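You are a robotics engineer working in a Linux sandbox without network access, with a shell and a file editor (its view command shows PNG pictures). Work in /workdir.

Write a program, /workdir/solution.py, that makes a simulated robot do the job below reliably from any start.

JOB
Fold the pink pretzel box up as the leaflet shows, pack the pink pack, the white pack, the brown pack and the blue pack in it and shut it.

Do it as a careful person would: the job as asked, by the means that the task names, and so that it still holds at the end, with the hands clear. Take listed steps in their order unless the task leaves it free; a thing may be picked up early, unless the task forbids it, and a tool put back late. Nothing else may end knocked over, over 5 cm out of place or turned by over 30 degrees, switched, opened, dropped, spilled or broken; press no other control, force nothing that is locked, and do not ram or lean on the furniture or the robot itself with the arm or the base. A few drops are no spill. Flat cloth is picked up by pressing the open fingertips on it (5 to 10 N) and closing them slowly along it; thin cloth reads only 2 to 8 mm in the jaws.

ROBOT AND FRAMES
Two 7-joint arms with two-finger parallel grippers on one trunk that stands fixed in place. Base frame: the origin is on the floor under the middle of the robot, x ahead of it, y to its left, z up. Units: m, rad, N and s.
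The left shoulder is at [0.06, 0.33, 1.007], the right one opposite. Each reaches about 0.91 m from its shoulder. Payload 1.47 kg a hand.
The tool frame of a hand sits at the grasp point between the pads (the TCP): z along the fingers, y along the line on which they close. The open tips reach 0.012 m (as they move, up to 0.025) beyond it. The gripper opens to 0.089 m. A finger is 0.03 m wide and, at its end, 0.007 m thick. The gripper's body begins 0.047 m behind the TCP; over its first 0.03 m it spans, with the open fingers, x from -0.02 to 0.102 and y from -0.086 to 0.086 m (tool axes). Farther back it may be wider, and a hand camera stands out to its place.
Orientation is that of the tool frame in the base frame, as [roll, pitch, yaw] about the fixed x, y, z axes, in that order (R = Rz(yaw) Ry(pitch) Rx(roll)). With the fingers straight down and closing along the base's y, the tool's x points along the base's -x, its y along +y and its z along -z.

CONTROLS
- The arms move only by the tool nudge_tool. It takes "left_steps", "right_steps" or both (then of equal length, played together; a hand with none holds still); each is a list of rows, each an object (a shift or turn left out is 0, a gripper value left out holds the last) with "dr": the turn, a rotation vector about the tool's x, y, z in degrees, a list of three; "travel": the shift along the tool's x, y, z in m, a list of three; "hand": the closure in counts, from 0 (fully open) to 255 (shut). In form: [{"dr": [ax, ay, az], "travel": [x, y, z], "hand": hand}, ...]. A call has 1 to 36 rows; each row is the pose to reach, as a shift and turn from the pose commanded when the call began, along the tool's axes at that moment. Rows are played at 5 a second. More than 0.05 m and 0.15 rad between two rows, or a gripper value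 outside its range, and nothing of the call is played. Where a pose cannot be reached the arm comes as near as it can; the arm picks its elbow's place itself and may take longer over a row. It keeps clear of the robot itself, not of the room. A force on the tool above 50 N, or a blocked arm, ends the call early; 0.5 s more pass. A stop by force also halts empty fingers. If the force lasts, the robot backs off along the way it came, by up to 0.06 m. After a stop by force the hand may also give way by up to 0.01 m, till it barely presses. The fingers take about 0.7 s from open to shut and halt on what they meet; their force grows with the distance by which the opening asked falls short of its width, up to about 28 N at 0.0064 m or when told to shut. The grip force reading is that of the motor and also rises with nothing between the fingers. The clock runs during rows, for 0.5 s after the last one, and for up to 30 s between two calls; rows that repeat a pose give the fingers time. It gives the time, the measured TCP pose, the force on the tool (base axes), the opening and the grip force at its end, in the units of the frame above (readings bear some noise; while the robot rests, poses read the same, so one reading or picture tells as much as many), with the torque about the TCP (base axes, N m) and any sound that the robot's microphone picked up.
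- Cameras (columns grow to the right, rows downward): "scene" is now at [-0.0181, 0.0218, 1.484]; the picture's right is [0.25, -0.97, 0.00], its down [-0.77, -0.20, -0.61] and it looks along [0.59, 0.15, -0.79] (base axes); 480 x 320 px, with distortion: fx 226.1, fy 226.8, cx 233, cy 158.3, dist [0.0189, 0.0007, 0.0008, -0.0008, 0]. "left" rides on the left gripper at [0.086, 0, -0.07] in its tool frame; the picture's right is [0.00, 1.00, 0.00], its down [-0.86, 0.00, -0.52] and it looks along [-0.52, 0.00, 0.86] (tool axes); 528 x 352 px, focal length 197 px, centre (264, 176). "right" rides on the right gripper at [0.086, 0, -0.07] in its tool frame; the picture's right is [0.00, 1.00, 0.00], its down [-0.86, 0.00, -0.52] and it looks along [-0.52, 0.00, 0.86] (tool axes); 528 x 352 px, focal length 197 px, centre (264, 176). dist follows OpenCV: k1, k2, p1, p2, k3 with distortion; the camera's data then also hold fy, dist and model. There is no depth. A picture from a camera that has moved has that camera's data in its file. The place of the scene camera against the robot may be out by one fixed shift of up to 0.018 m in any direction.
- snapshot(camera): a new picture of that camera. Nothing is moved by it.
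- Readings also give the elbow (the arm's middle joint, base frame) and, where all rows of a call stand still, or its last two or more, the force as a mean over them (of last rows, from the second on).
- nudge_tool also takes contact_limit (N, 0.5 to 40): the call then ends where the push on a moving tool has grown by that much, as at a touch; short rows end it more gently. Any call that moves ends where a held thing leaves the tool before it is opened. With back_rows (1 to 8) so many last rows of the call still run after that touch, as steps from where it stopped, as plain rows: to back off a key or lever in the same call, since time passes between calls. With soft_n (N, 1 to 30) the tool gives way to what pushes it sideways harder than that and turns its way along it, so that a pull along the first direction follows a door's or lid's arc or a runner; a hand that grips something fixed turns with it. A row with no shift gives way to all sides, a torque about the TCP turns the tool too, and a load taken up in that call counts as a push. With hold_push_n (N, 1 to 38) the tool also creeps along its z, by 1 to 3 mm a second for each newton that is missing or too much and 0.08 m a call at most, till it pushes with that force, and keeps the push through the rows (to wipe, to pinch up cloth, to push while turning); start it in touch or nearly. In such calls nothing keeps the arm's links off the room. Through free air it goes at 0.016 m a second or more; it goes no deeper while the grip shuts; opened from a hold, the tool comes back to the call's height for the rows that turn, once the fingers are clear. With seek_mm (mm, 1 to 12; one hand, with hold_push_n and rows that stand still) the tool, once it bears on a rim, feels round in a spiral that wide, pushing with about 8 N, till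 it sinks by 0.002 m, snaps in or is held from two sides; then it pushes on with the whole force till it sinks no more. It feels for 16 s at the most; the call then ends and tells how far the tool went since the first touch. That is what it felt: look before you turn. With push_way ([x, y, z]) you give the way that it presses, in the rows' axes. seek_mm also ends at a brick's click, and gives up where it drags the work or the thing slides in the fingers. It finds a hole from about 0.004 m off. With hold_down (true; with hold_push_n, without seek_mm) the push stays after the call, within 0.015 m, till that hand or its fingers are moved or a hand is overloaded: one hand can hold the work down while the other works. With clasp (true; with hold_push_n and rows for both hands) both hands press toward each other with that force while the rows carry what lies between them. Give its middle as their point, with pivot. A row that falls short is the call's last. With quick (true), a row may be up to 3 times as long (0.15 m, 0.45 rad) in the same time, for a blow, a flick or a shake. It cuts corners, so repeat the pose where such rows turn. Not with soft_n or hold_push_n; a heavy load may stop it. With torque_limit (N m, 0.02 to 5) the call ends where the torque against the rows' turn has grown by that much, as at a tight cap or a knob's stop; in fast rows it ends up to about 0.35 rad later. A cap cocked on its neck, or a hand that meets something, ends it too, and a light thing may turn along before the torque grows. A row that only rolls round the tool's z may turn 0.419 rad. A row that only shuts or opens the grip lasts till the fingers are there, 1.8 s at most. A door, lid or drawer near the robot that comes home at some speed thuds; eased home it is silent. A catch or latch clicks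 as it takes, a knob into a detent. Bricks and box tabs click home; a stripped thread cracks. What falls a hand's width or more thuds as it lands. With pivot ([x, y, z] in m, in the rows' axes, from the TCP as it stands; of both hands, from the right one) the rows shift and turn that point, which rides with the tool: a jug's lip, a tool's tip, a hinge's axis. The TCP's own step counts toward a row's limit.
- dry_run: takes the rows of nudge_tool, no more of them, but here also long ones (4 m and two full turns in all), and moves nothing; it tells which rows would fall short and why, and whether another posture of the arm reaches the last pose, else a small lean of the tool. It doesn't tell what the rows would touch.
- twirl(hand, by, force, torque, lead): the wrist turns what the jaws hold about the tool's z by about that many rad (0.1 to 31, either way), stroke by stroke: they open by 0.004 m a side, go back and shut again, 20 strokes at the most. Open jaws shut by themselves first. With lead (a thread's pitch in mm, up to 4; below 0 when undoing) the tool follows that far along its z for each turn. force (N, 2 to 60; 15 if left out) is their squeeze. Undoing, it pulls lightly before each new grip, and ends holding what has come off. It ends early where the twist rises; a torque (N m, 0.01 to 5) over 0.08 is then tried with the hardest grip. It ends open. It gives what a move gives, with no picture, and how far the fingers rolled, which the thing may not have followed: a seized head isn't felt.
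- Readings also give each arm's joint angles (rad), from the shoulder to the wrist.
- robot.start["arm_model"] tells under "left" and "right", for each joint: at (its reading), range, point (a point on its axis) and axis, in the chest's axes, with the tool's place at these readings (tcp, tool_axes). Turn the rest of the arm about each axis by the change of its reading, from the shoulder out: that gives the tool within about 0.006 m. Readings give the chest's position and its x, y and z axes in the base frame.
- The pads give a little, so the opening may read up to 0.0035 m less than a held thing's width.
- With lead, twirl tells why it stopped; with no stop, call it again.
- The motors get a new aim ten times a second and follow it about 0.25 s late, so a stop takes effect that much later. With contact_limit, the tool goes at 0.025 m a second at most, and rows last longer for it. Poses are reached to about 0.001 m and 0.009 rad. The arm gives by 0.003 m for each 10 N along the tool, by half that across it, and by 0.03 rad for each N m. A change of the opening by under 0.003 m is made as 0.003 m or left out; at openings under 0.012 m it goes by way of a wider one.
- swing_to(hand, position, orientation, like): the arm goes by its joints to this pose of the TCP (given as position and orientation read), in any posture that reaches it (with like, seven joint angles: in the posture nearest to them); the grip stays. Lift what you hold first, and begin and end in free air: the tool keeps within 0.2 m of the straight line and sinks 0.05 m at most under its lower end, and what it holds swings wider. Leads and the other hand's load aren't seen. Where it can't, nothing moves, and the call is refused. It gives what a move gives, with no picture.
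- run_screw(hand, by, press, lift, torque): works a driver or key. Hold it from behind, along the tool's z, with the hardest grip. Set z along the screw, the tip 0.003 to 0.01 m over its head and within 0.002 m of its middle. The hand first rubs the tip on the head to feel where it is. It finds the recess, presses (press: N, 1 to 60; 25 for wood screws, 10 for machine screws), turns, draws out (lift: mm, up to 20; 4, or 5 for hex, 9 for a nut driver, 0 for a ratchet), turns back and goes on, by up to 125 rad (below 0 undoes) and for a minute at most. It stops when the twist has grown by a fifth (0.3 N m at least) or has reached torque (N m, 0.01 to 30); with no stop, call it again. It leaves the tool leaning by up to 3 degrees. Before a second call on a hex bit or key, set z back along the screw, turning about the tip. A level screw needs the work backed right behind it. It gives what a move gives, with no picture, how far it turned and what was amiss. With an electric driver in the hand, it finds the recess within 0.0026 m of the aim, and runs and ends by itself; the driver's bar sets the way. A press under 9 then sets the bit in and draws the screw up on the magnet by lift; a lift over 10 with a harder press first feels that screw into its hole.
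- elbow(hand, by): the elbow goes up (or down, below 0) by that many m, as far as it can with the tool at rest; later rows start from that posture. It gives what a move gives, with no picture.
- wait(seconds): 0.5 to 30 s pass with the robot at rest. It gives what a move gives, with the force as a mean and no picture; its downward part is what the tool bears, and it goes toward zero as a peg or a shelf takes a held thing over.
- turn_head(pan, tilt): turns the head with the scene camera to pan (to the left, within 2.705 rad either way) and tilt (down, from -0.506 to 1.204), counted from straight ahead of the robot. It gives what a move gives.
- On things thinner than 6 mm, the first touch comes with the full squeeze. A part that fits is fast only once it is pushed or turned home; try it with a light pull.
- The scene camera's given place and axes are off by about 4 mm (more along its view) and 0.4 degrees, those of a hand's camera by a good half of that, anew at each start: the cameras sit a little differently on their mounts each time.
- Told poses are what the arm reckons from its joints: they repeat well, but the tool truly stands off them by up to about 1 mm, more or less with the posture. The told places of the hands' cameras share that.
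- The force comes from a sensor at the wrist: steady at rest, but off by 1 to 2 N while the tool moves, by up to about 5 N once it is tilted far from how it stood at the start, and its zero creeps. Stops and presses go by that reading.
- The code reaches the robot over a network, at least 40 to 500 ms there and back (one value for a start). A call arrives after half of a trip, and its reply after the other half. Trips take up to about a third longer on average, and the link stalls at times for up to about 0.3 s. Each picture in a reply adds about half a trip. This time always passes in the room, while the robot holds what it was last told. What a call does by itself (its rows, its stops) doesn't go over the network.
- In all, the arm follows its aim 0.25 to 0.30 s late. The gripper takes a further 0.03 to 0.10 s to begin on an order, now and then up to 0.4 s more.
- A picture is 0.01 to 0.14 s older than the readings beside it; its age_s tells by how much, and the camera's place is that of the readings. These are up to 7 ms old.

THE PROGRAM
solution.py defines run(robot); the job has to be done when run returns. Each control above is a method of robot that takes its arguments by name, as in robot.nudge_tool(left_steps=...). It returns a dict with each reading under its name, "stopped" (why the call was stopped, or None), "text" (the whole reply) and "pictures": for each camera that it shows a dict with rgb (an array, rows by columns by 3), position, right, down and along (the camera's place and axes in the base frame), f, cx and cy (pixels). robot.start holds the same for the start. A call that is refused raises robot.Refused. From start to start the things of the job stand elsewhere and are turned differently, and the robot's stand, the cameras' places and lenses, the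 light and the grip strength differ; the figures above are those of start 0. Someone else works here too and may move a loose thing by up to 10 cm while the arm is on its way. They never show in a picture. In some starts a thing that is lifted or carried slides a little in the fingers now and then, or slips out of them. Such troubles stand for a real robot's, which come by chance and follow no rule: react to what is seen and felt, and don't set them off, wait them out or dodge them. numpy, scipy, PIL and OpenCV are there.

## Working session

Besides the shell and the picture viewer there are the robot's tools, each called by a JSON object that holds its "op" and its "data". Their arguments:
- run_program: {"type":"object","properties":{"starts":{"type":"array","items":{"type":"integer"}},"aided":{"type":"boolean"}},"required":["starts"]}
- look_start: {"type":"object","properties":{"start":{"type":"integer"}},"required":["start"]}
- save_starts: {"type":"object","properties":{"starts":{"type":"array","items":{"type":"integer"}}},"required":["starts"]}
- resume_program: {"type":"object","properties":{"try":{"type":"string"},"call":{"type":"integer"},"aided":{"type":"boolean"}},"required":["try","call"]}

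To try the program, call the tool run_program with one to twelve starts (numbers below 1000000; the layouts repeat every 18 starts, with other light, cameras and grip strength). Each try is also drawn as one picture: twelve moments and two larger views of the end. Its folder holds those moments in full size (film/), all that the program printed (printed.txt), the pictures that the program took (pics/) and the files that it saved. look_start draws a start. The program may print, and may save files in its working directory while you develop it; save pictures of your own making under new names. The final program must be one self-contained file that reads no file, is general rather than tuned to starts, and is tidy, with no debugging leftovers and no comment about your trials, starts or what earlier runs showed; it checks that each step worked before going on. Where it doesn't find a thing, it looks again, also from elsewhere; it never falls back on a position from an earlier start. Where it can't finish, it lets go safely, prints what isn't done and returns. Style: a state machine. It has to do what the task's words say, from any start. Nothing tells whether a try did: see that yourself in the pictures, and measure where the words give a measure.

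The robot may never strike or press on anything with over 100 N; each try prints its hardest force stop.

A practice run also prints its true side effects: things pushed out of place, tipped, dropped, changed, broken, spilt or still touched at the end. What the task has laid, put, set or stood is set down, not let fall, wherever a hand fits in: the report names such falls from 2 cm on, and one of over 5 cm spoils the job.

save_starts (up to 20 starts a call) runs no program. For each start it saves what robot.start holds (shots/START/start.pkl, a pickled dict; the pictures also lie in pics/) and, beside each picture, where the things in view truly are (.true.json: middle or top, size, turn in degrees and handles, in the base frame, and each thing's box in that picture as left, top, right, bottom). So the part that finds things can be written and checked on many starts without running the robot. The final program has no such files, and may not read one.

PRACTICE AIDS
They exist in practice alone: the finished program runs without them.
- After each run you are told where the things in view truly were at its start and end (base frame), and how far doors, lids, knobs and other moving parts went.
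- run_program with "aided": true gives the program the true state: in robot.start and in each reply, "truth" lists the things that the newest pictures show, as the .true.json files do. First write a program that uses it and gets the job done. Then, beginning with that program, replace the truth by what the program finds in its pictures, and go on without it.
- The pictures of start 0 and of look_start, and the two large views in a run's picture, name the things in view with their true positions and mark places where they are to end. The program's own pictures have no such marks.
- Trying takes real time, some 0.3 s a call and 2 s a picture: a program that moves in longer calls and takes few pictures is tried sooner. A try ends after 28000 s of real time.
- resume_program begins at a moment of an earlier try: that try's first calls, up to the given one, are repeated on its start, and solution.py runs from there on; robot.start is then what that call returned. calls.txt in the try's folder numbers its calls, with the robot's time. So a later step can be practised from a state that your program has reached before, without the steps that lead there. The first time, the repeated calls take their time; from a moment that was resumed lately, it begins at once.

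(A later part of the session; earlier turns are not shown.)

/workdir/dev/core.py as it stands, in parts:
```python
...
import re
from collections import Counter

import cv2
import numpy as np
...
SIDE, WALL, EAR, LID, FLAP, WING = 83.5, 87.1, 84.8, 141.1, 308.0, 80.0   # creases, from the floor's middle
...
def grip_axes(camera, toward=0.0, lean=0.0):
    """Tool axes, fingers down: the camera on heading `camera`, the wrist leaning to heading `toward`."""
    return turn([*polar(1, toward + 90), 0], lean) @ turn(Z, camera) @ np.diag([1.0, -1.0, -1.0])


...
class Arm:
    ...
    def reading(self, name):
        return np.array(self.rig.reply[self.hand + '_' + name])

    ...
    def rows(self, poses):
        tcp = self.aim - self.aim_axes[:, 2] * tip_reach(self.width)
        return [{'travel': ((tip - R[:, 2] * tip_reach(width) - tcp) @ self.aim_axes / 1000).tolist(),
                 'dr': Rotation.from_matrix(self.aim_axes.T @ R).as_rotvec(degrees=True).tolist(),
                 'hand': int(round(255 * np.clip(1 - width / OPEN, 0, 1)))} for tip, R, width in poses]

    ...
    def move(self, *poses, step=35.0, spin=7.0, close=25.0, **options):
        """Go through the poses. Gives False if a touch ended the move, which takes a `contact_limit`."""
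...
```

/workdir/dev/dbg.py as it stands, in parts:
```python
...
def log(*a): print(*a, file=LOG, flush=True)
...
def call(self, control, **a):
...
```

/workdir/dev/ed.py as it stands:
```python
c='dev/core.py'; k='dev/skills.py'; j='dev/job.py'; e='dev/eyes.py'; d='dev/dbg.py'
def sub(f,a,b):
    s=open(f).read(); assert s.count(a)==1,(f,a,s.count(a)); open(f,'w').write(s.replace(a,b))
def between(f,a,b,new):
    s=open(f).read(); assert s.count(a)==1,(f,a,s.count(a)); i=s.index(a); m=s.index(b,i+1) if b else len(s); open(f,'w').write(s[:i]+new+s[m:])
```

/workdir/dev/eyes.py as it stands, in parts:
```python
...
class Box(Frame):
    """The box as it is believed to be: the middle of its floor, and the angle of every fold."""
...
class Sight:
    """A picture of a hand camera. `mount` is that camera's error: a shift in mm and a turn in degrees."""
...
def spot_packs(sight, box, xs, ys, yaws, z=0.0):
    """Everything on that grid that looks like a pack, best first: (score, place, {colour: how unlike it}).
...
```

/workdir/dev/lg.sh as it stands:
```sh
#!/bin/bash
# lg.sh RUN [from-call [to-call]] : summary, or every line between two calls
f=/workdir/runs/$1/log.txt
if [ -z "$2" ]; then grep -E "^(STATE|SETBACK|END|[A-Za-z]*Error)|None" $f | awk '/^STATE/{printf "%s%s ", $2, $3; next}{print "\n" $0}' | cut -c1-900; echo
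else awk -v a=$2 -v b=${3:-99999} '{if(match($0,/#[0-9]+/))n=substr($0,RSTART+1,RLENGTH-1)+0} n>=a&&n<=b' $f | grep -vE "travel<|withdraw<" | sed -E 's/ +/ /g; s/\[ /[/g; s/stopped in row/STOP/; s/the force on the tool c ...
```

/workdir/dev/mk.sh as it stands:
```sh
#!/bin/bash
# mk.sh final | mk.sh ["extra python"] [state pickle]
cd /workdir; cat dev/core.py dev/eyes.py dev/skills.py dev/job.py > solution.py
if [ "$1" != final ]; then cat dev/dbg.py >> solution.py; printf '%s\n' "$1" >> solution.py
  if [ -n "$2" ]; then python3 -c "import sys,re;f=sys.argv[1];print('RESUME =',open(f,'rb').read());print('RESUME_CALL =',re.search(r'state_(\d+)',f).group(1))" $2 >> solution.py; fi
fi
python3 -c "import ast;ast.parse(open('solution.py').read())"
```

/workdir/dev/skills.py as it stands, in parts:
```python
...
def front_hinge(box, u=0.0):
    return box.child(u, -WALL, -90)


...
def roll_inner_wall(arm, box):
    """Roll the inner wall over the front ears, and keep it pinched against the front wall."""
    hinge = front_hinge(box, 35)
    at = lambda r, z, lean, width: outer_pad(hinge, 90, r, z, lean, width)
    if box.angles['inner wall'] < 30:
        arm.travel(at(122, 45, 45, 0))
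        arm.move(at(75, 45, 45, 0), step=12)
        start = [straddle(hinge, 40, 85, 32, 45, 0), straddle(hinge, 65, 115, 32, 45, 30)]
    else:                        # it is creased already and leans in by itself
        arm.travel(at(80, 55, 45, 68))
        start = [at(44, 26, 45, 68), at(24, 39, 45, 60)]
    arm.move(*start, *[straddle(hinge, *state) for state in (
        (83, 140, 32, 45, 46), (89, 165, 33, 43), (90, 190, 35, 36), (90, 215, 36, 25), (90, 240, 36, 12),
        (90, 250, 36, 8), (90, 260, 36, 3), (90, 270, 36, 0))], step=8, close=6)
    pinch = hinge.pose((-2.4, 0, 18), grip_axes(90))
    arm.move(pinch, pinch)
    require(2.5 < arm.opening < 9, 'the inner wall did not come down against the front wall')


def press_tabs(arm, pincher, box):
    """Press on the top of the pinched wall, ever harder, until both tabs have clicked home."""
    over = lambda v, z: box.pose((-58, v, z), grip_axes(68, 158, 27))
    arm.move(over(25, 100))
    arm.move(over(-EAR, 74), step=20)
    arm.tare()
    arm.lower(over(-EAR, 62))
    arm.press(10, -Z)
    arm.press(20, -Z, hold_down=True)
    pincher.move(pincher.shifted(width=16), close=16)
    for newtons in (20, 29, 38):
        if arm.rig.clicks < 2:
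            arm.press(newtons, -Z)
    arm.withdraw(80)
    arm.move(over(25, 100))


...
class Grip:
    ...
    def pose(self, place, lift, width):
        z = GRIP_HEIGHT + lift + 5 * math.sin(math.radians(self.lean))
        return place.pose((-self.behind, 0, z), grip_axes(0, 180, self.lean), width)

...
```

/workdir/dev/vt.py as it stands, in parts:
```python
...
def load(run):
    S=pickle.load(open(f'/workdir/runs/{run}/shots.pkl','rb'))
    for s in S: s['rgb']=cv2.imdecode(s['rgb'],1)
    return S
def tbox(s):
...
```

```bash
cd /workdir && python3 - <<'E'
exec(open('dev/ed.py').read())
sub(k,"box.pose((-58, v, z), grip_axes(68, 158, 27))","box.pose((-68, v, z), grip_axes(65, 185, 16))")
sub(k,"hinge = front_hinge(box, 35)","hinge = front_hinge(box, 54)")
E
cat > /tmp/x.py <<'E'
MAX_FAILS=0
_pt = press_tabs
def press_tabs(L, R, box):
    def dry(tag):
        log(tag, 'R', R.reading('elbow')*1000)
        for u in (-68,-58,-48,-38,-28):
            over = lambda v, z: box.pose((u, v, z), grip_axes(65, 185, 16))
            t = L.rig.robot.dry_run(left_steps=L.rows([over(25, 100), over(-30, 90), over(-85, 74), over(-85, 45)]))['text']
            log(tag, u, t[:120].replace('\n', ' '))
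    dry('R0'); L.rig.call('elbow', hand='right', by=0.1); dry('up')
    _pt(L, R, box)
E
cp runs/063_start3/state_159_lock_front.pkl /tmp/state_158_lock_front.pkl; dev/mk.sh "$(cat /tmp/x.py)" /tmp/state_158_lock_front.pkl; sed -n 157,160p runs/063_start3/calls.txt; grep -E "^#(157|158|159|160) " runs/063_start3/texts.txt;  python3 dev/reach.py "[(272,460),(335,570),(380,660),(450,450),(440,620)]" | grep -E "^[0-9]|lock_front"
```

```text
157 286.6 s swing_to
158 286.8 s snapshot
159 288.5 s nudge_tool
160 290.7 s swing_to
#157 nudge_tool 
#158 swing_to 
#159 snapshot taken
#160 nudge_tool 
272 460
   r roll_inner_wall lock_front margin 0.24 (j4) q6 0.21 q4min 2.30
335 570
380 660
450 450
440 620
```

{"op": "resume_program", "data": {"try": "063_start3", "call": 158, "aided": true}}

```text
start 3: the program ran to its end; ended at 807 s after 304 calls; force stops 0; side effects: none; picture: runs/066_start3/film.png
truly, at the start (base frame, m): pink pretzel box middle [0.634, 0.12, 0.741], turned -27.0 degrees; pink pack middle [0.531, -0.15, 0.75], turned -164.0 degrees; pink pretzel box inside top [0.634, 0.121, 0.742], turned -27.0 degrees; white pack middle [0.539, -0.263, 0.75], turned -175.0 degrees; brown pack middle [0.728, -0.155, 0.75], turned -79.0 degrees; blue pack middle [0.699, -0.234, 0.75], turned -96.0 degrees; pink pretzel box left front ear middle [0.484, 0.068, 0.741], turned to -0.0 degrees (shut 90.0, open 0.0); pink pretzel box left side middle [0.535, 0.17, 0.741], turned to -0.0 degrees (shut 90.0, open 0.0); white tray middle [0.66, -0.44, 0.75], turned -90.0 degrees; pink pretzel box front wall middle [0.582, 0.018, 0.741], turned to -0.0 degrees (shut 90.0, open 0.0); pink pretzel box wall top middle [0.569, -0.008, 0.741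], turned to -0.0 degrees (shut 90.0, open 0.0); pink pretzel box inner wall middle [0.556, -0.034, 0.741], turned to -0.0 degrees (shut 90.0, open 0.0); pink pretzel box left back ear middle [0.587, 0.271, 0.741], turned to 0.0 degrees (shut 90.0, open 0.0); pink pretzel box back wall middle [0.685, 0.222, 0.741], turned to -0.0 degrees (shut 90.0, open 0.0); pink pretzel box right front ear middle [0.681, -0.032, 0.741], turned to -0.0 degrees (shut 90.0, open 0.0); pink pretzel box right side middle [0.732, 0.07, 0.741], turned to -0.0 degrees (shut 90.0, open 0.0)
truly, at the end (base frame, m): pink pretzel box middle [0.585, 0.014, 0.741], turned 18.0 degrees; pink pretzel box wall top middle [0.611, -0.067, 0.795], turned to 85.3 degrees (shut 90.0, open 0.0); pink pretzel box lid flap middle [0.609, -0.061, 0.784], turned to 90.6 degrees (shut 90.0, open 0.0); pink pretzel box front wall middle [0.612, -0.069, 0.768], turned to 89.5 degrees (shut 90.0, open 0.0); pink pretzel box lid middle [0.583, 0.019, 0.801], turned to 88.5 degrees (shut 90.0, open 0.0); pink pretzel box right lid wing middle [0.661, 0.039, 0.78], turned to 90.7 degrees (shut 90.0, open 0.0); pink pretzel box right side middle [0.664, 0.04, 0.768], turned to 89.9 degrees (shut 90.0, open 0.0); pink pretzel box left lid wing middle [0.509, -0.01, 0.78], turned to 89.8 degrees (shut 90.0, open 0.0); pink pretzel box left side middle [0.505, -0.012, 0.768], turned to 89.4 degrees (shut 90.0, open 0.0); pink pretzel box back wall middle [0.558, 0.098, 0.768], turned to 87.6 degrees (shut 90.0, open 0.0); white tray middle [0.66, -0.44, 0.75], turned -90.0 degrees; box leaflet middle [0.94, 0.03, 0.873], turned -103.0 degrees; small fountain tier middle [0.675, 0.57, 0.753], turned -90.0 degrees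; green snack cup middle [0.535, 0.655, 0.759], turned -90.0 degrees; green party fork middle [0.78, 0.571, 0.799], turned -90.0 degrees; red party fork middle [0.78, 0.607, 0.799], turned -90.0 degrees
truly, parts that move: pink pretzel box left front ear turns from 90 (shut) to 0 (open) degrees: -0 at the start, -11.2 to 164.3 on the way, 89.6 at the end; pink pretzel box left side turns from 90 (shut) to 0 (open) degrees: -0 at the start, -0 to 144.3 on the way, 89.4 at the end; pink pretzel box front wall turns from 90 (shut) to 0 (open) degrees: -0 at the start, -0 to 97.5 on the way, 89.5 at the end; pink pretzel box wall top turns from 90 (shut) to 0 (open) degrees: -0 at the start, -0 to 88.3 on the way, 85.3 at the end; pink pretzel box inner wall turns from 90 (shut) to 0 (open) degrees: -0 at the start, -0 to 109.7 on the way, 93.9 at the end; pink pretzel box left back ear turns from 90 (shut) to 0 (open) degrees: 0 at the start, -11.1 to 172 on the way, 92.3 at the end; pink pretzel box back wall turns from 90 (shut) to 0 (open) degrees: -0 at the start, -1.3 to 90.5 on the way, 87.6 at the end; pink pretzel box right front ear turns from 90 (shut) to 0 (open) degrees: -0 at the start, -8.8 to 163.8 on the way, 89.6 at the end
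Done.
```

```bash
cd /workdir; grep -E "^(R0|up) " runs/066_start3/log.txt | cut -c1-170; dev/lg.sh 066_start3; dev/lg.sh 066_start3 190 222 | grep -vE "^(R0|up)"| cut -c1-170; grep -E "STOWED|READ" runs/066_start3/log.txt | cut -c1-200
```

```text
R0 R [ 214.9 -170.2 1204. ]
R0 -68 every row is in reach
R0 -58 every row is in reach
R0 -48 left hand would fall short: row 3 (row 3: the arm would meet the other arm; short by 0.02 m and 0.0 rad; another posture
R0 -38 left hand would fall short: row 3, 4 (row 3: the arm would meet the other arm; short by 0.035 m and 0.0 rad; another pos
R0 -28 left hand would fall short: row 3, 4 (row 3: the arm would meet the other arm; short by 0.042 m and 0.0 rad; no clear po
up R [ 229.8 -193.2 1209.8]
up -68 every row is in reach
up -58 every row is in reach
up -48 every row is in reach
up -38 left hand would fall short: row 3, 4 (row 3: the arm would meet the other arm; short by 0.021 m and 0.0 rad; another pos
up -28 left hand would fall short: row 3, 4 (row 3: the arm would meet the other arm; short by 0.03 m and 0.0 rad; another post
lock_front#158 align#210 raise_back#222 fold_wings#266 fill#317 clear#385 clear#397 align#397 fill#398 shut#419 
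END 806.7 []

 #191 t335 r roll_inner_wall<lock_front [54.2 -162.4 44.9] F[-0.6 -0.4 0.3] w0.0 
 #192 t342 r roll_inner_wall<lock_front [55. -85.3 19.9] F[-0.4 -0.8 2.1] w6.5 wt=71 iw=109 fw=90 nfe=90 
 #193 t343 r roll_inner_wall<lock_front [55. -85.4 19.5] F[-0.4 -2.5 4.5] w6.5 
 #197 t351 l press_tabs<press_tabs [-71.9 24.1 111.6] F[-0.3 -0.2 -0.3] w0.0 
 #198 t353 l press_tabs<press_tabs [-66.7 -85.2 74.7] F[0. -0.4 -0.2] w0.0 
 #199 t354 l lower<press_tabs [-66.9 -85.4 62.1] F[-0. -0.3 -0.3] w0.0 
 #200 t356 l press<press_tabs [-66.1 -85.7 56.8] F[-2.8 0.7 9.8] w0.0 
 #201 t359 l press<press_tabs [-65.7 -86.1 56.8] F[-7.1 2.4 19.4] w0.0 
 #202 t360 r press_tabs<press_tabs [54.2 -85.1 18.9] F[-0.9 0.2 -0.1] w16.3 wt=85 iw=94 
 #203 t363 l press<press_tabs [-64.2 -87.1 56.1] F[-4.7 0.8 19.4] w0.0 wt=88 iw=91 click, click
 #206 t368 l press_tabs<press_tabs [-67.6 24.9 100. ] F[-0.2 0. -0.2] w0.0 
 #207 t369 r release_front_wall<lock_front [53.9 -85. 17.9] F[-0.6 0.3 0.3] w30.5 
 #208 t371 r release_front_wall<lock_front [53.7 -84.3 110.3] F[-0.9 -0.2 0.1] w30.5 
 #209 t372 r stand_by<lock_front [9.9 -190.3 165.7] F[-0.3 -0.4 0.5] w30.5 
STATE align #210 t372
 #212 t376 l stand_by<align [10. 290.3 165.3] F[-0.1 0.1 -0.1] w0.0 
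 FIT [6] [539 82 -15.9] [130, 130] err [0.3 1.1] 0.1 fbe=84 nbe=83 
 #214 t379 r grip_front_wall<align [0. -85.1 110.8] F[-0.5 -0.2 0.1] w30.5 
 #216 t383 r lower<grip_front_wall [0. -84.7 25.5] F[0.2 0.3 0.2] w33.1 
 #217 t385 r grip_front_wall<align [0.1 -85. 26.2] F[-0.3 -0.6 3.4] w6.5 
 #218 t390 r slide_by_front_wall<align [106.4 -117.9 26.6] F[-0.2 -0.4 1.4] w6.5 
 #219 t392 r release_front_wall<align [105.9 -118.3 25.5] F[0.1 -0.2 0. ] w29.5 
 #220 t393 r release_front_wall<align [105.9 -117.9 110.8] F[-0.3 -0.1 0.4] w29.5 
 #221 t395 l stand_by<align [10.1 290.1 164.8] F[-0.4 0.2 0.1] w0.0 
 FIT [7] [582 20 18.1] [130, 130] err [0.9 0.8] 0.1 fbe=84 nbe=84(84) 
STATE raise_back #222 t395
 FIT [8] [582 20 18.2] [129, 129] err [1. 0.8] 0.1 fbe=84 nbe=85(84) 
  READ [17] far wing 88.0 90.7
  READ [18] near wing 88.0 89.8
  READ [19] flap 88.0 89.1
  STOWED 22 true
  STOWED 26 [43 -32 90] true [44 -34 90]
  STOWED 30 [-37 -43 0] [42 -33 90] true [44 -34 90] [-34 -44 -1]
  STOWED 34 [-36 -42 0] [43 -32 90] [-44 40 90] true [44 -33 90] [-35 -44 -1] [-45 39 91]
  STOWED 40 [-37 -42 0] [43 -33 90] [-46 40 90] true [44 -34 90] [-35 -44 -1] [-45 38 91]
  STOWED 44 [-36 -42 0] [23 48 0] [43 -32 90] [-44 40 90] true [44 -33 90] [-35 -44 -1] [-45 39 91] [24 47 0]
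  READ [49] lid 88.0 88.5
```

View /workdir/runs/066_start3/film.png

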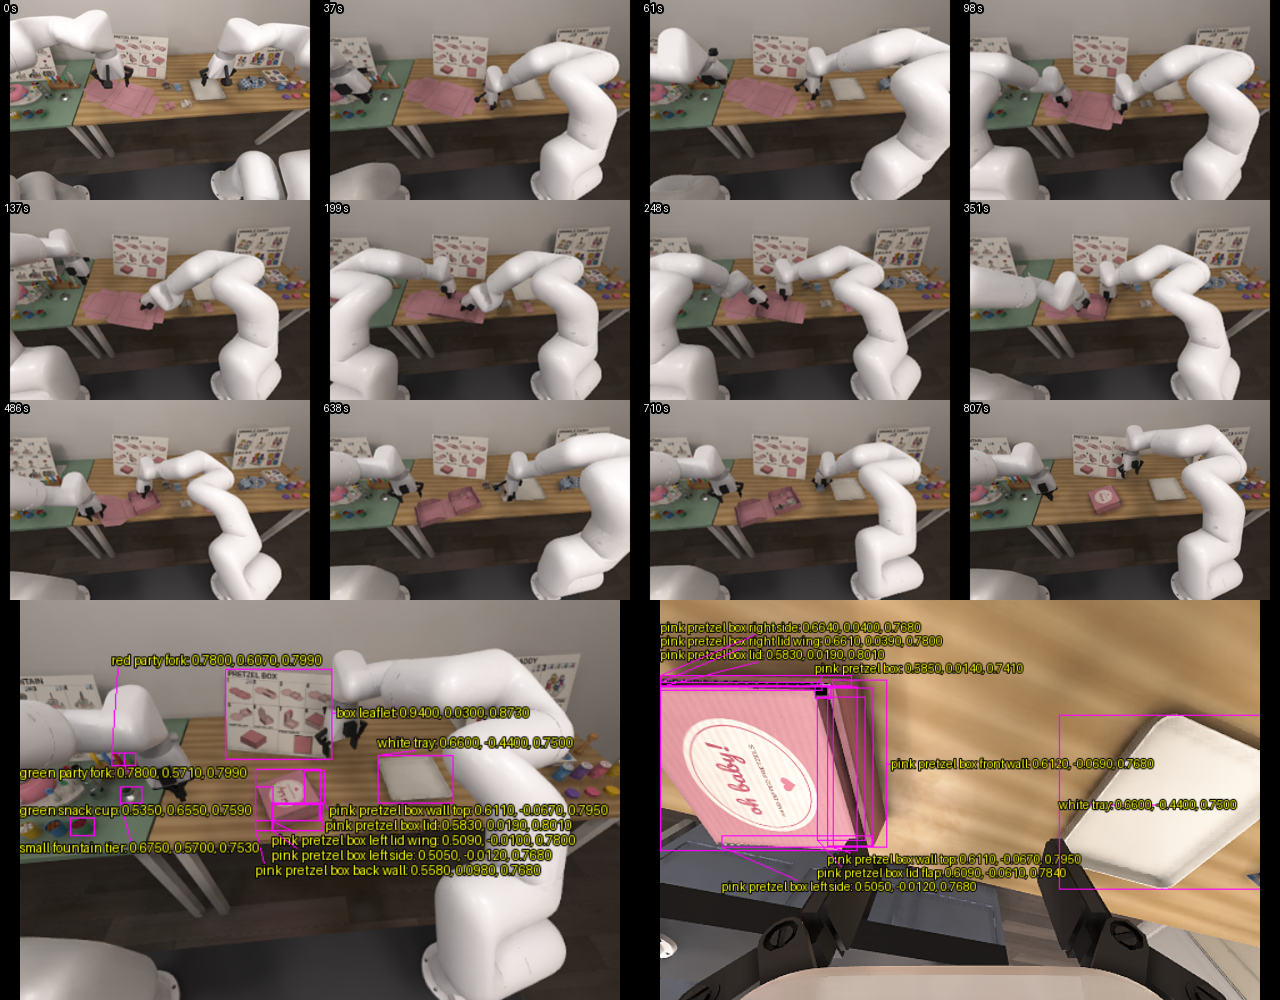

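```bash
cd /workdir && python3 - <<'E'
exec(open('dev/ed.py').read())
sub(k,"""    arm.move(over(25, 100))
    arm.move(over(-EAR, 74), step=20)""","""    with suppress(Setback):
        arm.rig.call('elbow', hand=pincher.hand, by=0.1)
    arm.move(over(25, 100))
    arm.move(over(-EAR, 74), step=20)""")
sub(c,"from collections import Counter\n","from collections import Counter\nfrom contextlib import suppress\n")
E
dev/mk.sh "MAX_FAILS=3"
```

```text
(no output)
```

{"op": "run_program", "data": {"starts": [6,10,11,1], "aided": true}}

```text
start 6: the program ran to its end; ended at 787 s after 468 calls; force stops 0; side effects: none; picture: runs/067_start6/film.png
truly, at the start (base frame, m): pink pretzel box middle [0.459, 0.251, 0.741], turned 15.0 degrees; pink pack middle [0.372, 0.011, 0.75], turned -150.0 degrees; pink pretzel box inside top [0.459, 0.252, 0.742], turned 15.0 degrees; white pack middle [0.387, -0.109, 0.75], turned -71.0 degrees; brown pack middle [0.482, -0.025, 0.75], turned -97.0 degrees; blue pack middle [0.652, -0.03, 0.75], turned 96.0 degrees; pink pretzel box back wall middle [0.43, 0.362, 0.741], turned to -0.0 degrees (shut 90.0, open 0.0); pink pretzel box right side middle [0.566, 0.279, 0.741], turned to -0.0 degrees (shut 90.0, open 0.0); pink pretzel box left side middle [0.352, 0.223, 0.741], turned to -0.0 degrees (shut 90.0, open 0.0); pink pretzel box right back ear middle [0.537, 0.389, 0.741], turned to 0.0 degrees (shut 90.0, open 0.0); pink pretzel box left back ear middle [0.324, 0.333, 0.741], turned to 0.0 degrees (shut 90.0, open 0.0); pink pretzel box front wall middle [0.488, 0.141, 0.741], turned to -0.0 degrees (shut 90.0, open 0.0); pink pretzel box wall top middle [0.496, 0.112, 0.741], turned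 to -0.0 degrees (shut 90.0, open 0.0); pink pretzel box right front ear middle [0.595, 0.169, 0.741], turned to -0.0 degrees (shut 90.0, open 0.0); pink pretzel box left front ear middle [0.381, 0.113, 0.741], turned to -0.0 degrees (shut 90.0, open 0.0); pink pretzel box lid middle [0.402, 0.469, 0.741], turned to 0.0 degrees (shut 90.0, open 0.0)
truly, at the end (base frame, m): pink pretzel box middle [0.435, -0.023, 0.741], turned 17.0 degrees; pink pretzel box wall top middle [0.461, -0.105, 0.795], turned to 85.5 degrees (shut 90.0, open 0.0); pink pretzel box lid flap middle [0.459, -0.099, 0.778], turned to 89.3 degrees (shut 90.0, open 0.0); pink pretzel box front wall middle [0.461, -0.107, 0.768], turned to 89.5 degrees (shut 90.0, open 0.0); white tray middle [0.51, -0.29, 0.75], turned -90.0 degrees; pink pretzel box lid middle [0.434, -0.018, 0.798], turned to 90.3 degrees (shut 90.0, open 0.0); pink pretzel box right lid wing middle [0.511, 0.002, 0.777], turned to 89.7 degrees (shut 90.0, open 0.0); pink pretzel box right side middle [0.515, 0.002, 0.768], turned to 89.4 degrees (shut 90.0, open 0.0); pink pretzel box left lid wing middle [0.358, -0.046, 0.777], turned to 89.7 degrees (shut 90.0, open 0.0); pink pretzel box left side middle [0.356, -0.048, 0.768], turned to 90.1 degrees (shut 90.0, open 0.0); pink pretzel box back wall middle [0.409, 0.061, 0.768], turned to 87.7 degrees (shut 90.0, open 0.0); pink pretzel box right back ear middle [0.462, 0.074, 0.768], turned to 89.5 degrees (shut 90.0, open 0.0)
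truly, parts that move: pink pretzel box back wall turns from 90 (shut) to 0 (open) degrees: -0 at the start, -2.3 to 90.5 on the way, 87.7 at the end; pink pretzel box right side turns from 90 (shut) to 0 (open) degrees: -0 at the start, -0 to 141 on the way, 89.4 at the end; pink pretzel box left side turns from 90 (shut) to 0 (open) degrees: -0 at the start, -0 to 144.9 on the way, 90.1 at the end; pink pretzel box right back ear turns from 90 (shut) to 0 (open) degrees: 0 at the start, -5.3 to 172 on the way, 89.5 at the end; pink pretzel box left back ear turns from 90 (shut) to 0 (open) degrees: 0 at the start, -12.6 to 172 on the way, 90.2 at the end; pink pretzel box front wall turns from 90 (shut) to 0 (open) degrees: -0 at the start, -0 to 96.7 on the way, 89.5 at the end; pink pretzel box wall top turns from 90 (shut) to 0 (open) degrees: -0 at the start, -0.1 to 88.4 on the way, 85.5 at the end; pink pretzel box right front ear turns from 90 (shut) to 0 (open) degrees: -0 at the start, -5.3 to 162.3 on the way, 89.6 at the end
Done.

start 10: the program ran to its end; ended at 859 s after 457 calls; force stops 0; side effects: none; picture: runs/067_start10/film.png
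truly, at the start (base frame, m): pink pretzel box middle [0.629, 0.169, 0.741], turned -26.0 degrees; pink pack middle [0.518, -0.025, 0.752], turned 7.0 degrees; pink pretzel box inside top [0.629, 0.17, 0.742], turned -26.0 degrees; white pack middle [0.562, -0.132, 0.75], turned -93.0 degrees; brown pack middle [0.778, -0.045, 0.75], turned -6.0 degrees; blue pack middle [0.679, -0.076, 0.75], turned -123.0 degrees; pink pretzel box left side middle [0.529, 0.217, 0.741], turned to 0.0 degrees (shut 90.0, open 0.0); pink pretzel box left back ear middle [0.579, 0.319, 0.741], turned to 0.0 degrees (shut 90.0, open 0.0); pink pretzel box back wall middle [0.679, 0.271, 0.741], turned to -0.0 degrees (shut 90.0, open 0.0); pink pretzel box left front ear middle [0.479, 0.115, 0.741], turned to -0.0 degrees (shut 90.0, open 0.0); pink pretzel box front wall middle [0.578, 0.066, 0.741], turned to -0.0 degrees (shut 90.0, open 0.0); pink pretzel box right side middle [0.728, 0.12, 0.741], turned to -0.0 degrees (shut 90.0, open 0.0); pink pretzel box right back ear middle [0.777, 0.222, 0.741], turned to 0.0 degrees (shut 90.0, open 0.0); pink pretzel box left lid wing middle [0.637, 0.419, 0.741], turned to 0.0 degrees (shut 90.0, open 0.0); pink pretzel box lid middle [0.727, 0.371, 0.741], turned to 0.0 degrees (shut 90.0, open 0.0); pink pretzel box wall top middle [0.566, 0.04, 0.741], turned to -0.0 degrees (shut 90.0, open 0.0)
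truly, at the end (base frame, m): pink pretzel box middle [0.58, 0.019, 0.741], turned 17.0 degrees; pink pack middle [0.632, 0.001, 0.752], turned 17.0 degrees; pink pretzel box inside top [0.579, 0.02, 0.742], turned 17.0 degrees; white pack middle [0.575, -0.029, 0.752], turned -72.0 degrees; brown pack middle [0.499, -0.378, 0.75], turned -1.0 degrees; blue pack middle [0.68, -0.481, 0.75], turned 179.0 degrees; pink pretzel box wall top middle [0.605, -0.062, 0.795], turned to 85.7 degrees (shut 90.0, open 0.0); pink pretzel box inner wall middle [0.604, -0.059, 0.769], turned to 93.5 degrees (shut 90.0, open 0.0); pink pretzel box front wall middle [0.606, -0.064, 0.768], turned to 89.5 degrees (shut 90.0, open 0.0); pink pretzel box right side middle [0.66, 0.044, 0.768], turned to 89.2 degrees (shut 90.0, open 0.0); pink pretzel box left side middle [0.5, -0.006, 0.768], turned to 89.0 degrees (shut 90.0, open 0.0); pink pretzel box lid flap middle [0.487, 0.313, 0.766], turned to 89.7 degrees (shut 90.0, open 0.0); pink pretzel box right back ear middle [0.607, 0.115, 0.768], turned to 93.8 degrees (shut 90.0, open 0.0); pink pretzel box left back ear middle [0.502, 0.082, 0.768], turned to 92.3 degrees (shut 90.0, open 0.0); pink pretzel box right lid wing middle [0.587, 0.26, 0.764], turned to 92.0 degrees (shut 90.0, open 0.0); pink pretzel box left lid wing middle [0.435, 0.213, 0.764], turned to 90.5 degrees (shut 90.0, open 0.0)
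truly, parts that move: pink pretzel box left side turns from 90 (shut) to 0 (open) degrees: 0 at the start, 0 to 143.4 on the way, 89 at the end; pink pretzel box left back ear turns from 90 (shut) to 0 (open) degrees: 0 at the start, -9.3 to 172 on the way, 92.3 at the end; pink pretzel box back wall turns from 90 (shut) to 0 (open) degrees: -0 at the start, -1.5 to 90.5 on the way, 0 at the end; pink pretzel box left front ear turns from 90 (shut) to 0 (open) degrees: -0 at the start, -9.4 to 163.9 on the way, 89.6 at the end; pink pretzel box front wall turns from 90 (shut) to 0 (open) degrees: -0 at the start, -0 to 96.5 on the way, 89.5 at the end; pink pretzel box right side turns from 90 (shut) to 0 (open) degrees: -0 at the start, -0 to 144.3 on the way, 89.2 at the end; pink pretzel box right back ear turns from 90 (shut) to 0 (open) degrees: 0 at the start, -10.9 to 172 on the way, 93.8 at the end; pink pretzel box left lid wing turns from 90 (shut) to 0 (open) degrees: 0 at the start, -0.2 to 172 on the way, 90.5 at the end
clear: the right hand lost what it held
fill: the right hand lost what it held
fill: the right hand lost what it held
ABORT fill the white pack is not in its place
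Not done: not every pack is in the box, the lid is not shut.

start 11: the program ran to its end; ended at 766 s after 478 calls; force stops 0; side effects: none; picture: runs/067_start11/film.png
truly, at the start (base frame, m): pink pretzel box middle [0.621, 0.111, 0.741], turned 22.0 degrees; pink pack middle [0.538, -0.141, 0.75], turned 20.0 degrees; pink pretzel box inside top [0.621, 0.112, 0.742], turned 22.0 degrees; white pack middle [0.549, -0.273, 0.75], turned -114.0 degrees; brown pack middle [0.664, -0.19, 0.75], turned -96.0 degrees; blue pack middle [0.861, -0.199, 0.75], turned -75.0 degrees; pink pretzel box left side middle [0.518, 0.07, 0.741], turned to -0.0 degrees (shut 90.0, open 0.0); pink pretzel box left back ear middle [0.477, 0.176, 0.741], turned to 0.0 degrees (shut 90.0, open 0.0); pink pretzel box left front ear middle [0.561, -0.036, 0.741], turned to -0.0 degrees (shut 90.0, open 0.0); pink pretzel box left lid wing middle [0.443, 0.286, 0.741], turned to 0.0 degrees (shut 90.0, open 0.0); pink pretzel box back wall middle [0.579, 0.217, 0.741], turned to -0.0 degrees (shut 90.0, open 0.0); pink pretzel box front wall middle [0.663, 0.004, 0.741], turned to -0.0 degrees (shut 90.0, open 0.0); pink pretzel box lid middle [0.538, 0.32, 0.741], turned to 0.0 degrees (shut 90.0, open 0.0); pink pretzel box wall top middle [0.674, -0.023, 0.741], turned to -0.0 degrees (shut 90.0, open 0.0)
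truly, at the end (base frame, m): pink pretzel box middle [0.58, 0.02, 0.741], turned 18.0 degrees; pink pack middle [0.633, 0.001, 0.752], turned 18.0 degrees; pink pretzel box inside top [0.58, 0.021, 0.742], turned 18.0 degrees; white pack middle [0.564, -0.031, 0.752], turned -71.0 degrees; brown pack middle [0.527, 0.045, 0.752], turned 14.0 degrees; blue pack middle [0.861, -0.199, 0.75], turned -75.0 degrees; pink pretzel box lid flap middle [0.487, 0.314, 0.766], turned to 88.4 degrees (shut 90.0, open 0.0); pink pretzel box right lid wing middle [0.588, 0.262, 0.764], turned to 90.3 degrees (shut 90.0, open 0.0); pink pretzel box left lid wing middle [0.435, 0.214, 0.764], turned to 89.7 degrees (shut 90.0, open 0.0); pink pretzel box lid middle [0.512, 0.234, 0.742], turned to 0.7 degrees (shut 90.0, open 0.0); pink pretzel box back wall middle [0.546, 0.129, 0.741], turned to 0.0 degrees (shut 90.0, open 0.0); pink pretzel box right back ear middle [0.607, 0.116, 0.768], turned to 93.6 degrees (shut 90.0, open 0.0); pink pretzel box left back ear middle [0.502, 0.084, 0.768], turned to 90.1 degrees (shut 90.0, open 0.0); white tray middle [0.66, -0.44, 0.75], turned -90.0 degrees; pink pretzel box right side middle [0.66, 0.045, 0.768], turned to 90.2 degrees (shut 90.0, open 0.0); pink pretzel box left side middle [0.5, -0.005, 0.768], turned to 89.0 degrees (shut 90.0, open 0.0)
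truly, parts that move: pink pretzel box left side turns from 90 (shut) to 0 (open) degrees: -0 at the start, -0 to 144.2 on the way, 89 at the end; pink pretzel box left back ear turns from 90 (shut) to 0 (open) degrees: 0 at the start, -11 to 172 on the way, 90.1 at the end; pink pretzel box left front ear turns from 90 (shut) to 0 (open) degrees: -0 at the start, -11.1 to 165.1 on the way, 89.6 at the end; pink pretzel box left lid wing turns from 90 (shut) to 0 (open) degrees: 0 at the start, 0 to 172 on the way, 89.7 at the end; pink pretzel box back wall turns from 90 (shut) to 0 (open) degrees: -0 at the start, -2.9 to 82.5 on the way, 0 at the end; pink pretzel box front wall turns from 90 (shut) to 0 (open) degrees: -0 at the start, -0 to 96 on the way, 89.5 at the end; pink pretzel box lid turns from 90 (shut) to 0 (open) degrees: 0 at the start, -0.1 to 25.3 on the way, 0.7 at the end; pink pretzel box wall top turns from 90 (shut) to 0 (open) degrees: -0 at the start, -0.1 to 88.3 on the way, 85.7 at the end
fill: the blue pack is not where it was
fill: the blue pack is not where it was
fill: the blue pack is not where it was
ABORT fill the blue pack is not where it was
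Not done: not every pack is in the box, the lid is not shut.

start 1: the program ran to its end; ended at 851 s after 512 calls; force stops 0; side effects: none; picture: runs/067_start1/film.png
truly, at the start (base frame, m): pink pretzel box middle [0.543, 0.095, 0.741], turned 38.0 degrees; pink pack middle [0.421, -0.138, 0.75], turned -95.0 degrees; pink pretzel box inside top [0.542, 0.095, 0.742], turned 38.0 degrees; white pack middle [0.395, -0.265, 0.75], turned -103.0 degrees; brown pack middle [0.649, -0.163, 0.75], turned 68.0 degrees; blue pack middle [0.591, -0.254, 0.75], turned 101.0 degrees; pink pretzel box left back ear middle [0.386, 0.116, 0.741], turned to 0.0 degrees (shut 90.0, open 0.0); pink pretzel box left side middle [0.456, 0.027, 0.741], turned to -0.0 degrees (shut 90.0, open 0.0); pink pretzel box back wall middle [0.473, 0.185, 0.741], turned to -0.0 degrees (shut 90.0, open 0.0); pink pretzel box left lid wing middle [0.322, 0.212, 0.741], turned to 0.0 degrees (shut 90.0, open 0.0); pink pretzel box left front ear middle [0.526, -0.063, 0.741], turned to -0.0 degrees (shut 90.0, open 0.0); pink pretzel box lid middle [0.405, 0.272, 0.741], turned to 0.0 degrees (shut 90.0, open 0.0); pink pretzel box front wall middle [0.613, 0.004, 0.741], turned to -0.0 degrees (shut 90.0, open 0.0); pink pretzel box right back ear middle [0.56, 0.252, 0.741], turned to 0.0 degrees (shut 90.0, open 0.0); pink pretzel box right side middle [0.63, 0.163, 0.741], turned to -0.0 degrees (shut 90.0, open 0.0); pink pretzel box wall top middle [0.631, -0.019, 0.741], turned to -0.0 degrees (shut 90.0, open 0.0)
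truly, at the end (base frame, m): pink pretzel box middle [0.432, -0.019, 0.741], turned 18.0 degrees; pink pretzel box wall top middle [0.458, -0.1, 0.795], turned to 85.7 degrees (shut 90.0, open 0.0); pink pretzel box lid flap middle [0.456, -0.094, 0.778], turned to 89.3 degrees (shut 90.0, open 0.0); pink pretzel box front wall middle [0.458, -0.102, 0.768], turned to 89.5 degrees (shut 90.0, open 0.0); pink pretzel box inner wall middle [0.457, -0.097, 0.769], turned to 93.5 degrees (shut 90.0, open 0.0); pink pretzel box lid middle [0.43, -0.014, 0.798], turned to 90.3 degrees (shut 90.0, open 0.0); pink pretzel box right lid wing middle [0.508, 0.007, 0.777], turned to 89.8 degrees (shut 90.0, open 0.0); pink pretzel box right side middle [0.512, 0.007, 0.768], turned to 89.4 degrees (shut 90.0, open 0.0); pink pretzel box left lid wing middle [0.355, -0.042, 0.777], turned to 89.4 degrees (shut 90.0, open 0.0); pink pretzel box left side middle [0.352, -0.045, 0.768], turned to 89.7 degrees (shut 90.0, open 0.0); pink pretzel box back wall middle [0.405, 0.065, 0.768], turned to 87.7 degrees (shut 90.0, open 0.0); pink pretzel box right back ear middle [0.458, 0.079, 0.768], turned to 89.5 degrees (shut 90.0, open 0.0); white tray middle [0.51, -0.44, 0.75], turned -90.0 degrees; small fountain tier middle [0.525, 0.57, 0.753], turned -90.0 degrees; green snack cup middle [0.385, 0.655, 0.759], turned -90.0 degrees; box leaflet middle [0.867, 0.028, 0.873], turned -91.0 degrees
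truly, parts that move: pink pretzel box left back ear turns from 90 (shut) to 0 (open) degrees: 0 at the start, -11.2 to 172 on the way, 90.3 at the end; pink pretzel box left side turns from 90 (shut) to 0 (open) degrees: -0 at the start, -0.1 to 144.2 on the way, 89.7 at the end; pink pretzel box back wall turns from 90 (shut) to 0 (open) degrees: -0 at the start, -2.9 to 90.5 on the way, 87.7 at the end; pink pretzel box left lid wing turns from 90 (shut) to 0 (open) degrees: 0 at the start, 0 to 172 on the way, 89.4 at the end; pink pretzel box left front ear turns from 90 (shut) to 0 (open) degrees: -0 at the start, -11.2 to 163.8 on the way, 89.6 at the end; pink pretzel box lid turns from 90 (shut) to 0 (open) degrees: 0 at the start, 0 to 91.6 on the way, 90.3 at the end; pink pretzel box front wall turns from 90 (shut) to 0 (open) degrees: -0 at the start, -0 to 96.3 on the way, 89.5 at the end; pink pretzel box right back ear turns from 90 (shut) to 0 (open) degrees: 0 at the start, -6.5 to 172 on the way, 89.5 at the end
Done.
```

```bash
cd /workdir && for s in 6 1 10 11; do dev/lg.sh 067_start$s | grep -v "^$"; done; grep -B3 -A1 "SETBACK" runs/067_start10/log.txt | sed -E 's/ +/ /g' | cut -c1-190; grep -E "STOWED|PACK|table" runs/067_start10/log.txt | tail -22 | cut -c1-200;  grep -E "PACK blue|table" runs/067_start11/log.txt | cut -c1-200
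```

```text
survey#0 clear#13 clear#18 clear#30 clear#43 clear#56 clear#69 clear#82 align#82 fold_sides#115 fold_ears#145 raise_front#188 lock_front#196 align#248 raise_back#260 fold_wings#304 fill#355 shut#435 
END 786.3 []
survey#0 clear#18 clear#30 clear#43 align#43 fold_sides#106 fold_ears#147 raise_front#199 lock_front#207 align#259 raise_back#271 fold_wings#315 fill#377 clear#445 clear#457 align#457 fill#458 shut#479 
END 850.5 []
survey#0 clear#13 
SETBACK clear the right hand lost what it held
survey#28 clear#34 clear#46 clear#59 clear#72 clear#85 clear#98 align#98 fold_sides#116 fold_ears#145 raise_front#188 lock_front#196 align#248 raise_back#260 fold_wings#304 fill#354 
SETBACK fill the right hand lost what it held
survey#393 clear#401 align#401 fill#403 
SETBACK fill the right hand lost what it held
survey#422 clear#429 align#429 fill#431 
SETBACK fill the white pack is not in its place
END 858.0 ['fill', 'shut']
survey#0 clear#13 clear#25 clear#38 align#38 fold_sides#101 fold_ears#141 raise_front#184 lock_front#192 align#244 raise_back#256 fold_wings#300 fill#350 
  PACK blue 62 guess [646 -710 20.0] seen None true [861 -199 15.0]
SETBACK fill the blue pack is not where it was
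survey#422 clear#430 align#430 fill#432 
  PACK blue 67 guess [647 -712 20.0] seen None true [861 -199 15.0]
SETBACK fill the blue pack is not where it was
survey#443 clear#450 align#450 fill#452 
  PACK blue 72 guess [647 -712 20.0] seen None true [861 -199 15.0]
SETBACK fill the blue pack is not where it was
survey#463 clear#470 align#470 fill#472 
  PACK blue 77 guess [644 -705 20.0] seen None true [861 -199 15.0]
SETBACK fill the blue pack is not where it was
END 765.8 ['fill', 'shut']
 #21 t41 r take_pack<pick_up [ -13.1 -224.3 13.2] F[-0.2 0. -0.9] w52.4 
 #22 t42 r carry_pack<clear [ -13.2 -223.9 48. ] F[-0.1 0. -0.7] w52.4 
 #23 t44 r glide<carry_pack [ 17.6 -308.5 47.7] F[-0.3 0.1 -0.4] w47.6 stopped in row 5 (right hand): the held thing left the tool; the commanded pose is now the 
SETBACK clear the right hand lost what it held
 #24 t46 r open_up<let_go [ 17.8 -308.2 36.3] F[-0.3 -0. -0.2] w88.8 
--
 #385 t747 r take_pack<pick_up [-193.6 -476.2 12.6] F[ 0.3 0.6 -0.2] w52.0 
 #386 t749 r carry_pack<fill [-193.7 -476.3 76.1] F[ 0.1 0.6 -0.5] w52.0 
 #387 t751 r glide<carry_pack [-107.2 -231.6 76.6] F[ 0.1 0.7 -0.3] w48.4 stopped in row 8 (right hand): the held thing left the tool; the commanded pose is now the 
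SETBACK fill the right hand lost what it held
 #388 t753 r open_up<let_go [-107. -231.2 66. ] F[0. 0.7 0. ] w88.8 
--
 #415 t791 r take_pack<pick_up [-152.8 -262.8 9.9] F[ 0.3 -0.1 0.3] w64.0 
 #416 t793 r take_pack<pick_up [-152.8 -262.8 12.4] F[0.2 0. 0.2] w52.4 
 #417 t794 r carry_pack<fill [-153.1 -262.7 75.8] F[ 0.2 -0.1 0.1] w49.2 stopped in row 4 (right hand): the held thing left the tool; the commanded pose is now the 
SETBACK fill the right hand lost what it held
 #418 t796 r open_up<let_go [-153.3 -262.5 65. ] F[0.3 0.1 0.6] w88.8 
--
 #455 t858 r travel<look_inside [ 0.1 -50.8 103.3] F[-0.1 -0.5 0.4] w88.8 
 FIT [77] [580 18 17.4] [71, 71] err [ 0.3 -1.1] -0.1 fl=88(90) fbe=92(94) fw=92 nbe=92(92) nw=89 
 STOWED 77 [-20 -43 0] [45 -32 90] true [44 -32 90] [-19 -43 1]
SETBACK fill the white pack is not in its place
END 858.0 ['fill', 'shut']
  PACK blue 14 guess [678 -76 -32.0] seen [678 -76 -34.0] true [679 -76 -33.0]
  PACK brown 15 guess [778 -45 80.0] seen [778 -46 84.0] true [778 -45 84.0]
  PACK brown 16 guess [778 -46 84.0] seen [778 -46 84.0] true [778 -45 84.0]
  PACK brown 17 guess [685 -120 80.0] seen [685 -122 80.0] true [685 -121 80.0]
  PACK brown 18 guess [685 -122 80.0] seen [685 -122 80.0] true [685 -121 80.0]
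  STOWED 55 true
  PACK pink 56 guess [495 -260 0.0] seen [494 -260 -2.0] true [494 -260 -1.0]
  PACK pink 57 guess [494 -260 -2.0] seen [493 -259 -2.0] true [494 -260 -1.0]
  STOWED 59 [43 -32 90] true [44 -31 89]
  PACK white 60 guess [540 -495 0.0] seen [540 -495 0.0] true [541 -495 1.0]
  PACK white 61 guess [540 -495 0.0] seen [540 -495 2.0] true [541 -495 1.0]
  table 446.0 607.0 {'blue': '[678 -480 90.0]', 'white': '[521 -280 0.0]', 'brown': '[498 -378 90.0]'} [ 0.7  1.7  1.3 -0.2  0.   0.2] [-1.9  0.3  3.9  0.3 -0.  -0.3]
  STOWED 65 [44 -31 90] true [45 -31 90]
  PACK white 66 guess [521 -280 0.0] seen [515 -280 0.0] true [525 -279 -1.0]
  PACK white 67 guess [515 -280 0.0] seen [512 -280 -2.0] true [525 -279 -1.0]
  PACK white 68 guess [512 -280 -2.0] seen [513 -279 -2.0] true [525 -279 -1.0]
  table 446.0 607.0 {'blue': '[678 -480 90.0]', 'brown': '[498 -378 90.0]', 'white': '[514 -278 170.0]'} [ 0.7  1.7  1.3 -0.2  0.   0.2] [-1.9  0.3  3.9  0.3 -0.  -0.3]
  STOWED 72 [44 -32 90] true [44 -31 89]
  PACK white 73 guess [514 -278 -10.0] seen [510 -276 -10.0] true [518 -277 -10.0]
  PACK white 74 guess [510 -276 -10.0] seen [508 -274 -8.0] true [518 -277 -10.0]
  PACK white 75 guess [508 -274 -8.0] seen [508 -274 -8.0] true [518 -277 -10.0]
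  STOWED 77 [-20 -43 0] [45 -32 90] true [44 -32 90] [-19 -43 1]
  table 446.0 458.0 {'white': '[548 -272 160.0]', 'pink': '[538 -140 110.0]', 'brown': '[664 -190 170.0]', 'blue': '[646 -710 20.0]'} [-0.6 -1.6  1.5  0.  -0.  -0.2] [-0.9  0.   2.5  0.2 -0.2 -0.1]
  PACK blue 62 guess [646 -710 20.0] seen None true [861 -199 15.0]
  table 447.0 457.0 {'blue': '[647 -712 20.0]'} [-0.6 -1.6  1.5  0.  -0.  -0.2] [-0.9  0.   2.5  0.2 -0.2 -0.1]
  PACK blue 67 guess [647 -712 20.0] seen None true [861 -199 15.0]
  table 447.0 457.0 {'blue': '[647 -712 20.0]'} [-0.6 -1.6  1.5  0.  -0.  -0.2] [-0.9  0.   2.5  0.2 -0.2 -0.1]
  PACK blue 72 guess [647 -712 20.0] seen None true [861 -199 15.0]
  table 447.0 457.0 {'blue': '[644 -705 20.0]'} [-0.6 -1.6  1.5  0.  -0.  -0.2] [-0.9  0.   2.5  0.2 -0.2 -0.1]
  PACK blue 77 guess [644 -705 20.0] seen None true [861 -199 15.0]
```

```bash
cd /workdir && cat > /tmp/v.py <<'E'
exec(open('/workdir/dev/vt.py').read())
A=load('067_start10'); B=load('067_start11')
up=lambda s:cv2.resize(s['rgb'][...,::-1],None,fx=1.5,fy=1.5,interpolation=cv2.INTER_CUBIC)
cv2.imwrite('/tmp/a.png',np.vstack([np.hstack([up(A[66]),up(A[67])]),np.hstack([up(B[1]),up(B[62])])]))
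for S,i in ((B,0),(B,1),(B,64),(B,65)):
    s=S[i]; sight=Sight(s,S[10 if s['hand']==S[10]['hand'] else i]['mount']); box=tbox(s) or Box(*S[10]['box'])
    xs, ys = np.arange(446 - 30, 446 + 520, 2.5), np.arange(-800, 460, 2.5)
    for sc,p,u in spot_packs(sight,box,xs,ys,np.arange(0.,180,10)):
        b=min(u,key=u.get); print(i,s['hand'],f'{sc:.2f} {p.x:.0f} {p.y:.0f} {b} {u[b]:.2f}')
E
python3 /tmp/v.py
```

```text
0 left 1.44 536 -140 pink 0.06
0 left 1.08 666 -182 brown 0.06
1 right 1.74 548 -275 white 0.03
1 right 1.71 536 -142 pink 0.03
1 right 1.24 664 -192 brown 0.02
1 right 0.92 646 -718 blue 0.09
64 right 0.92 646 -710 blue 0.09
65 left 0.94 564 -32 brown 0.07
```

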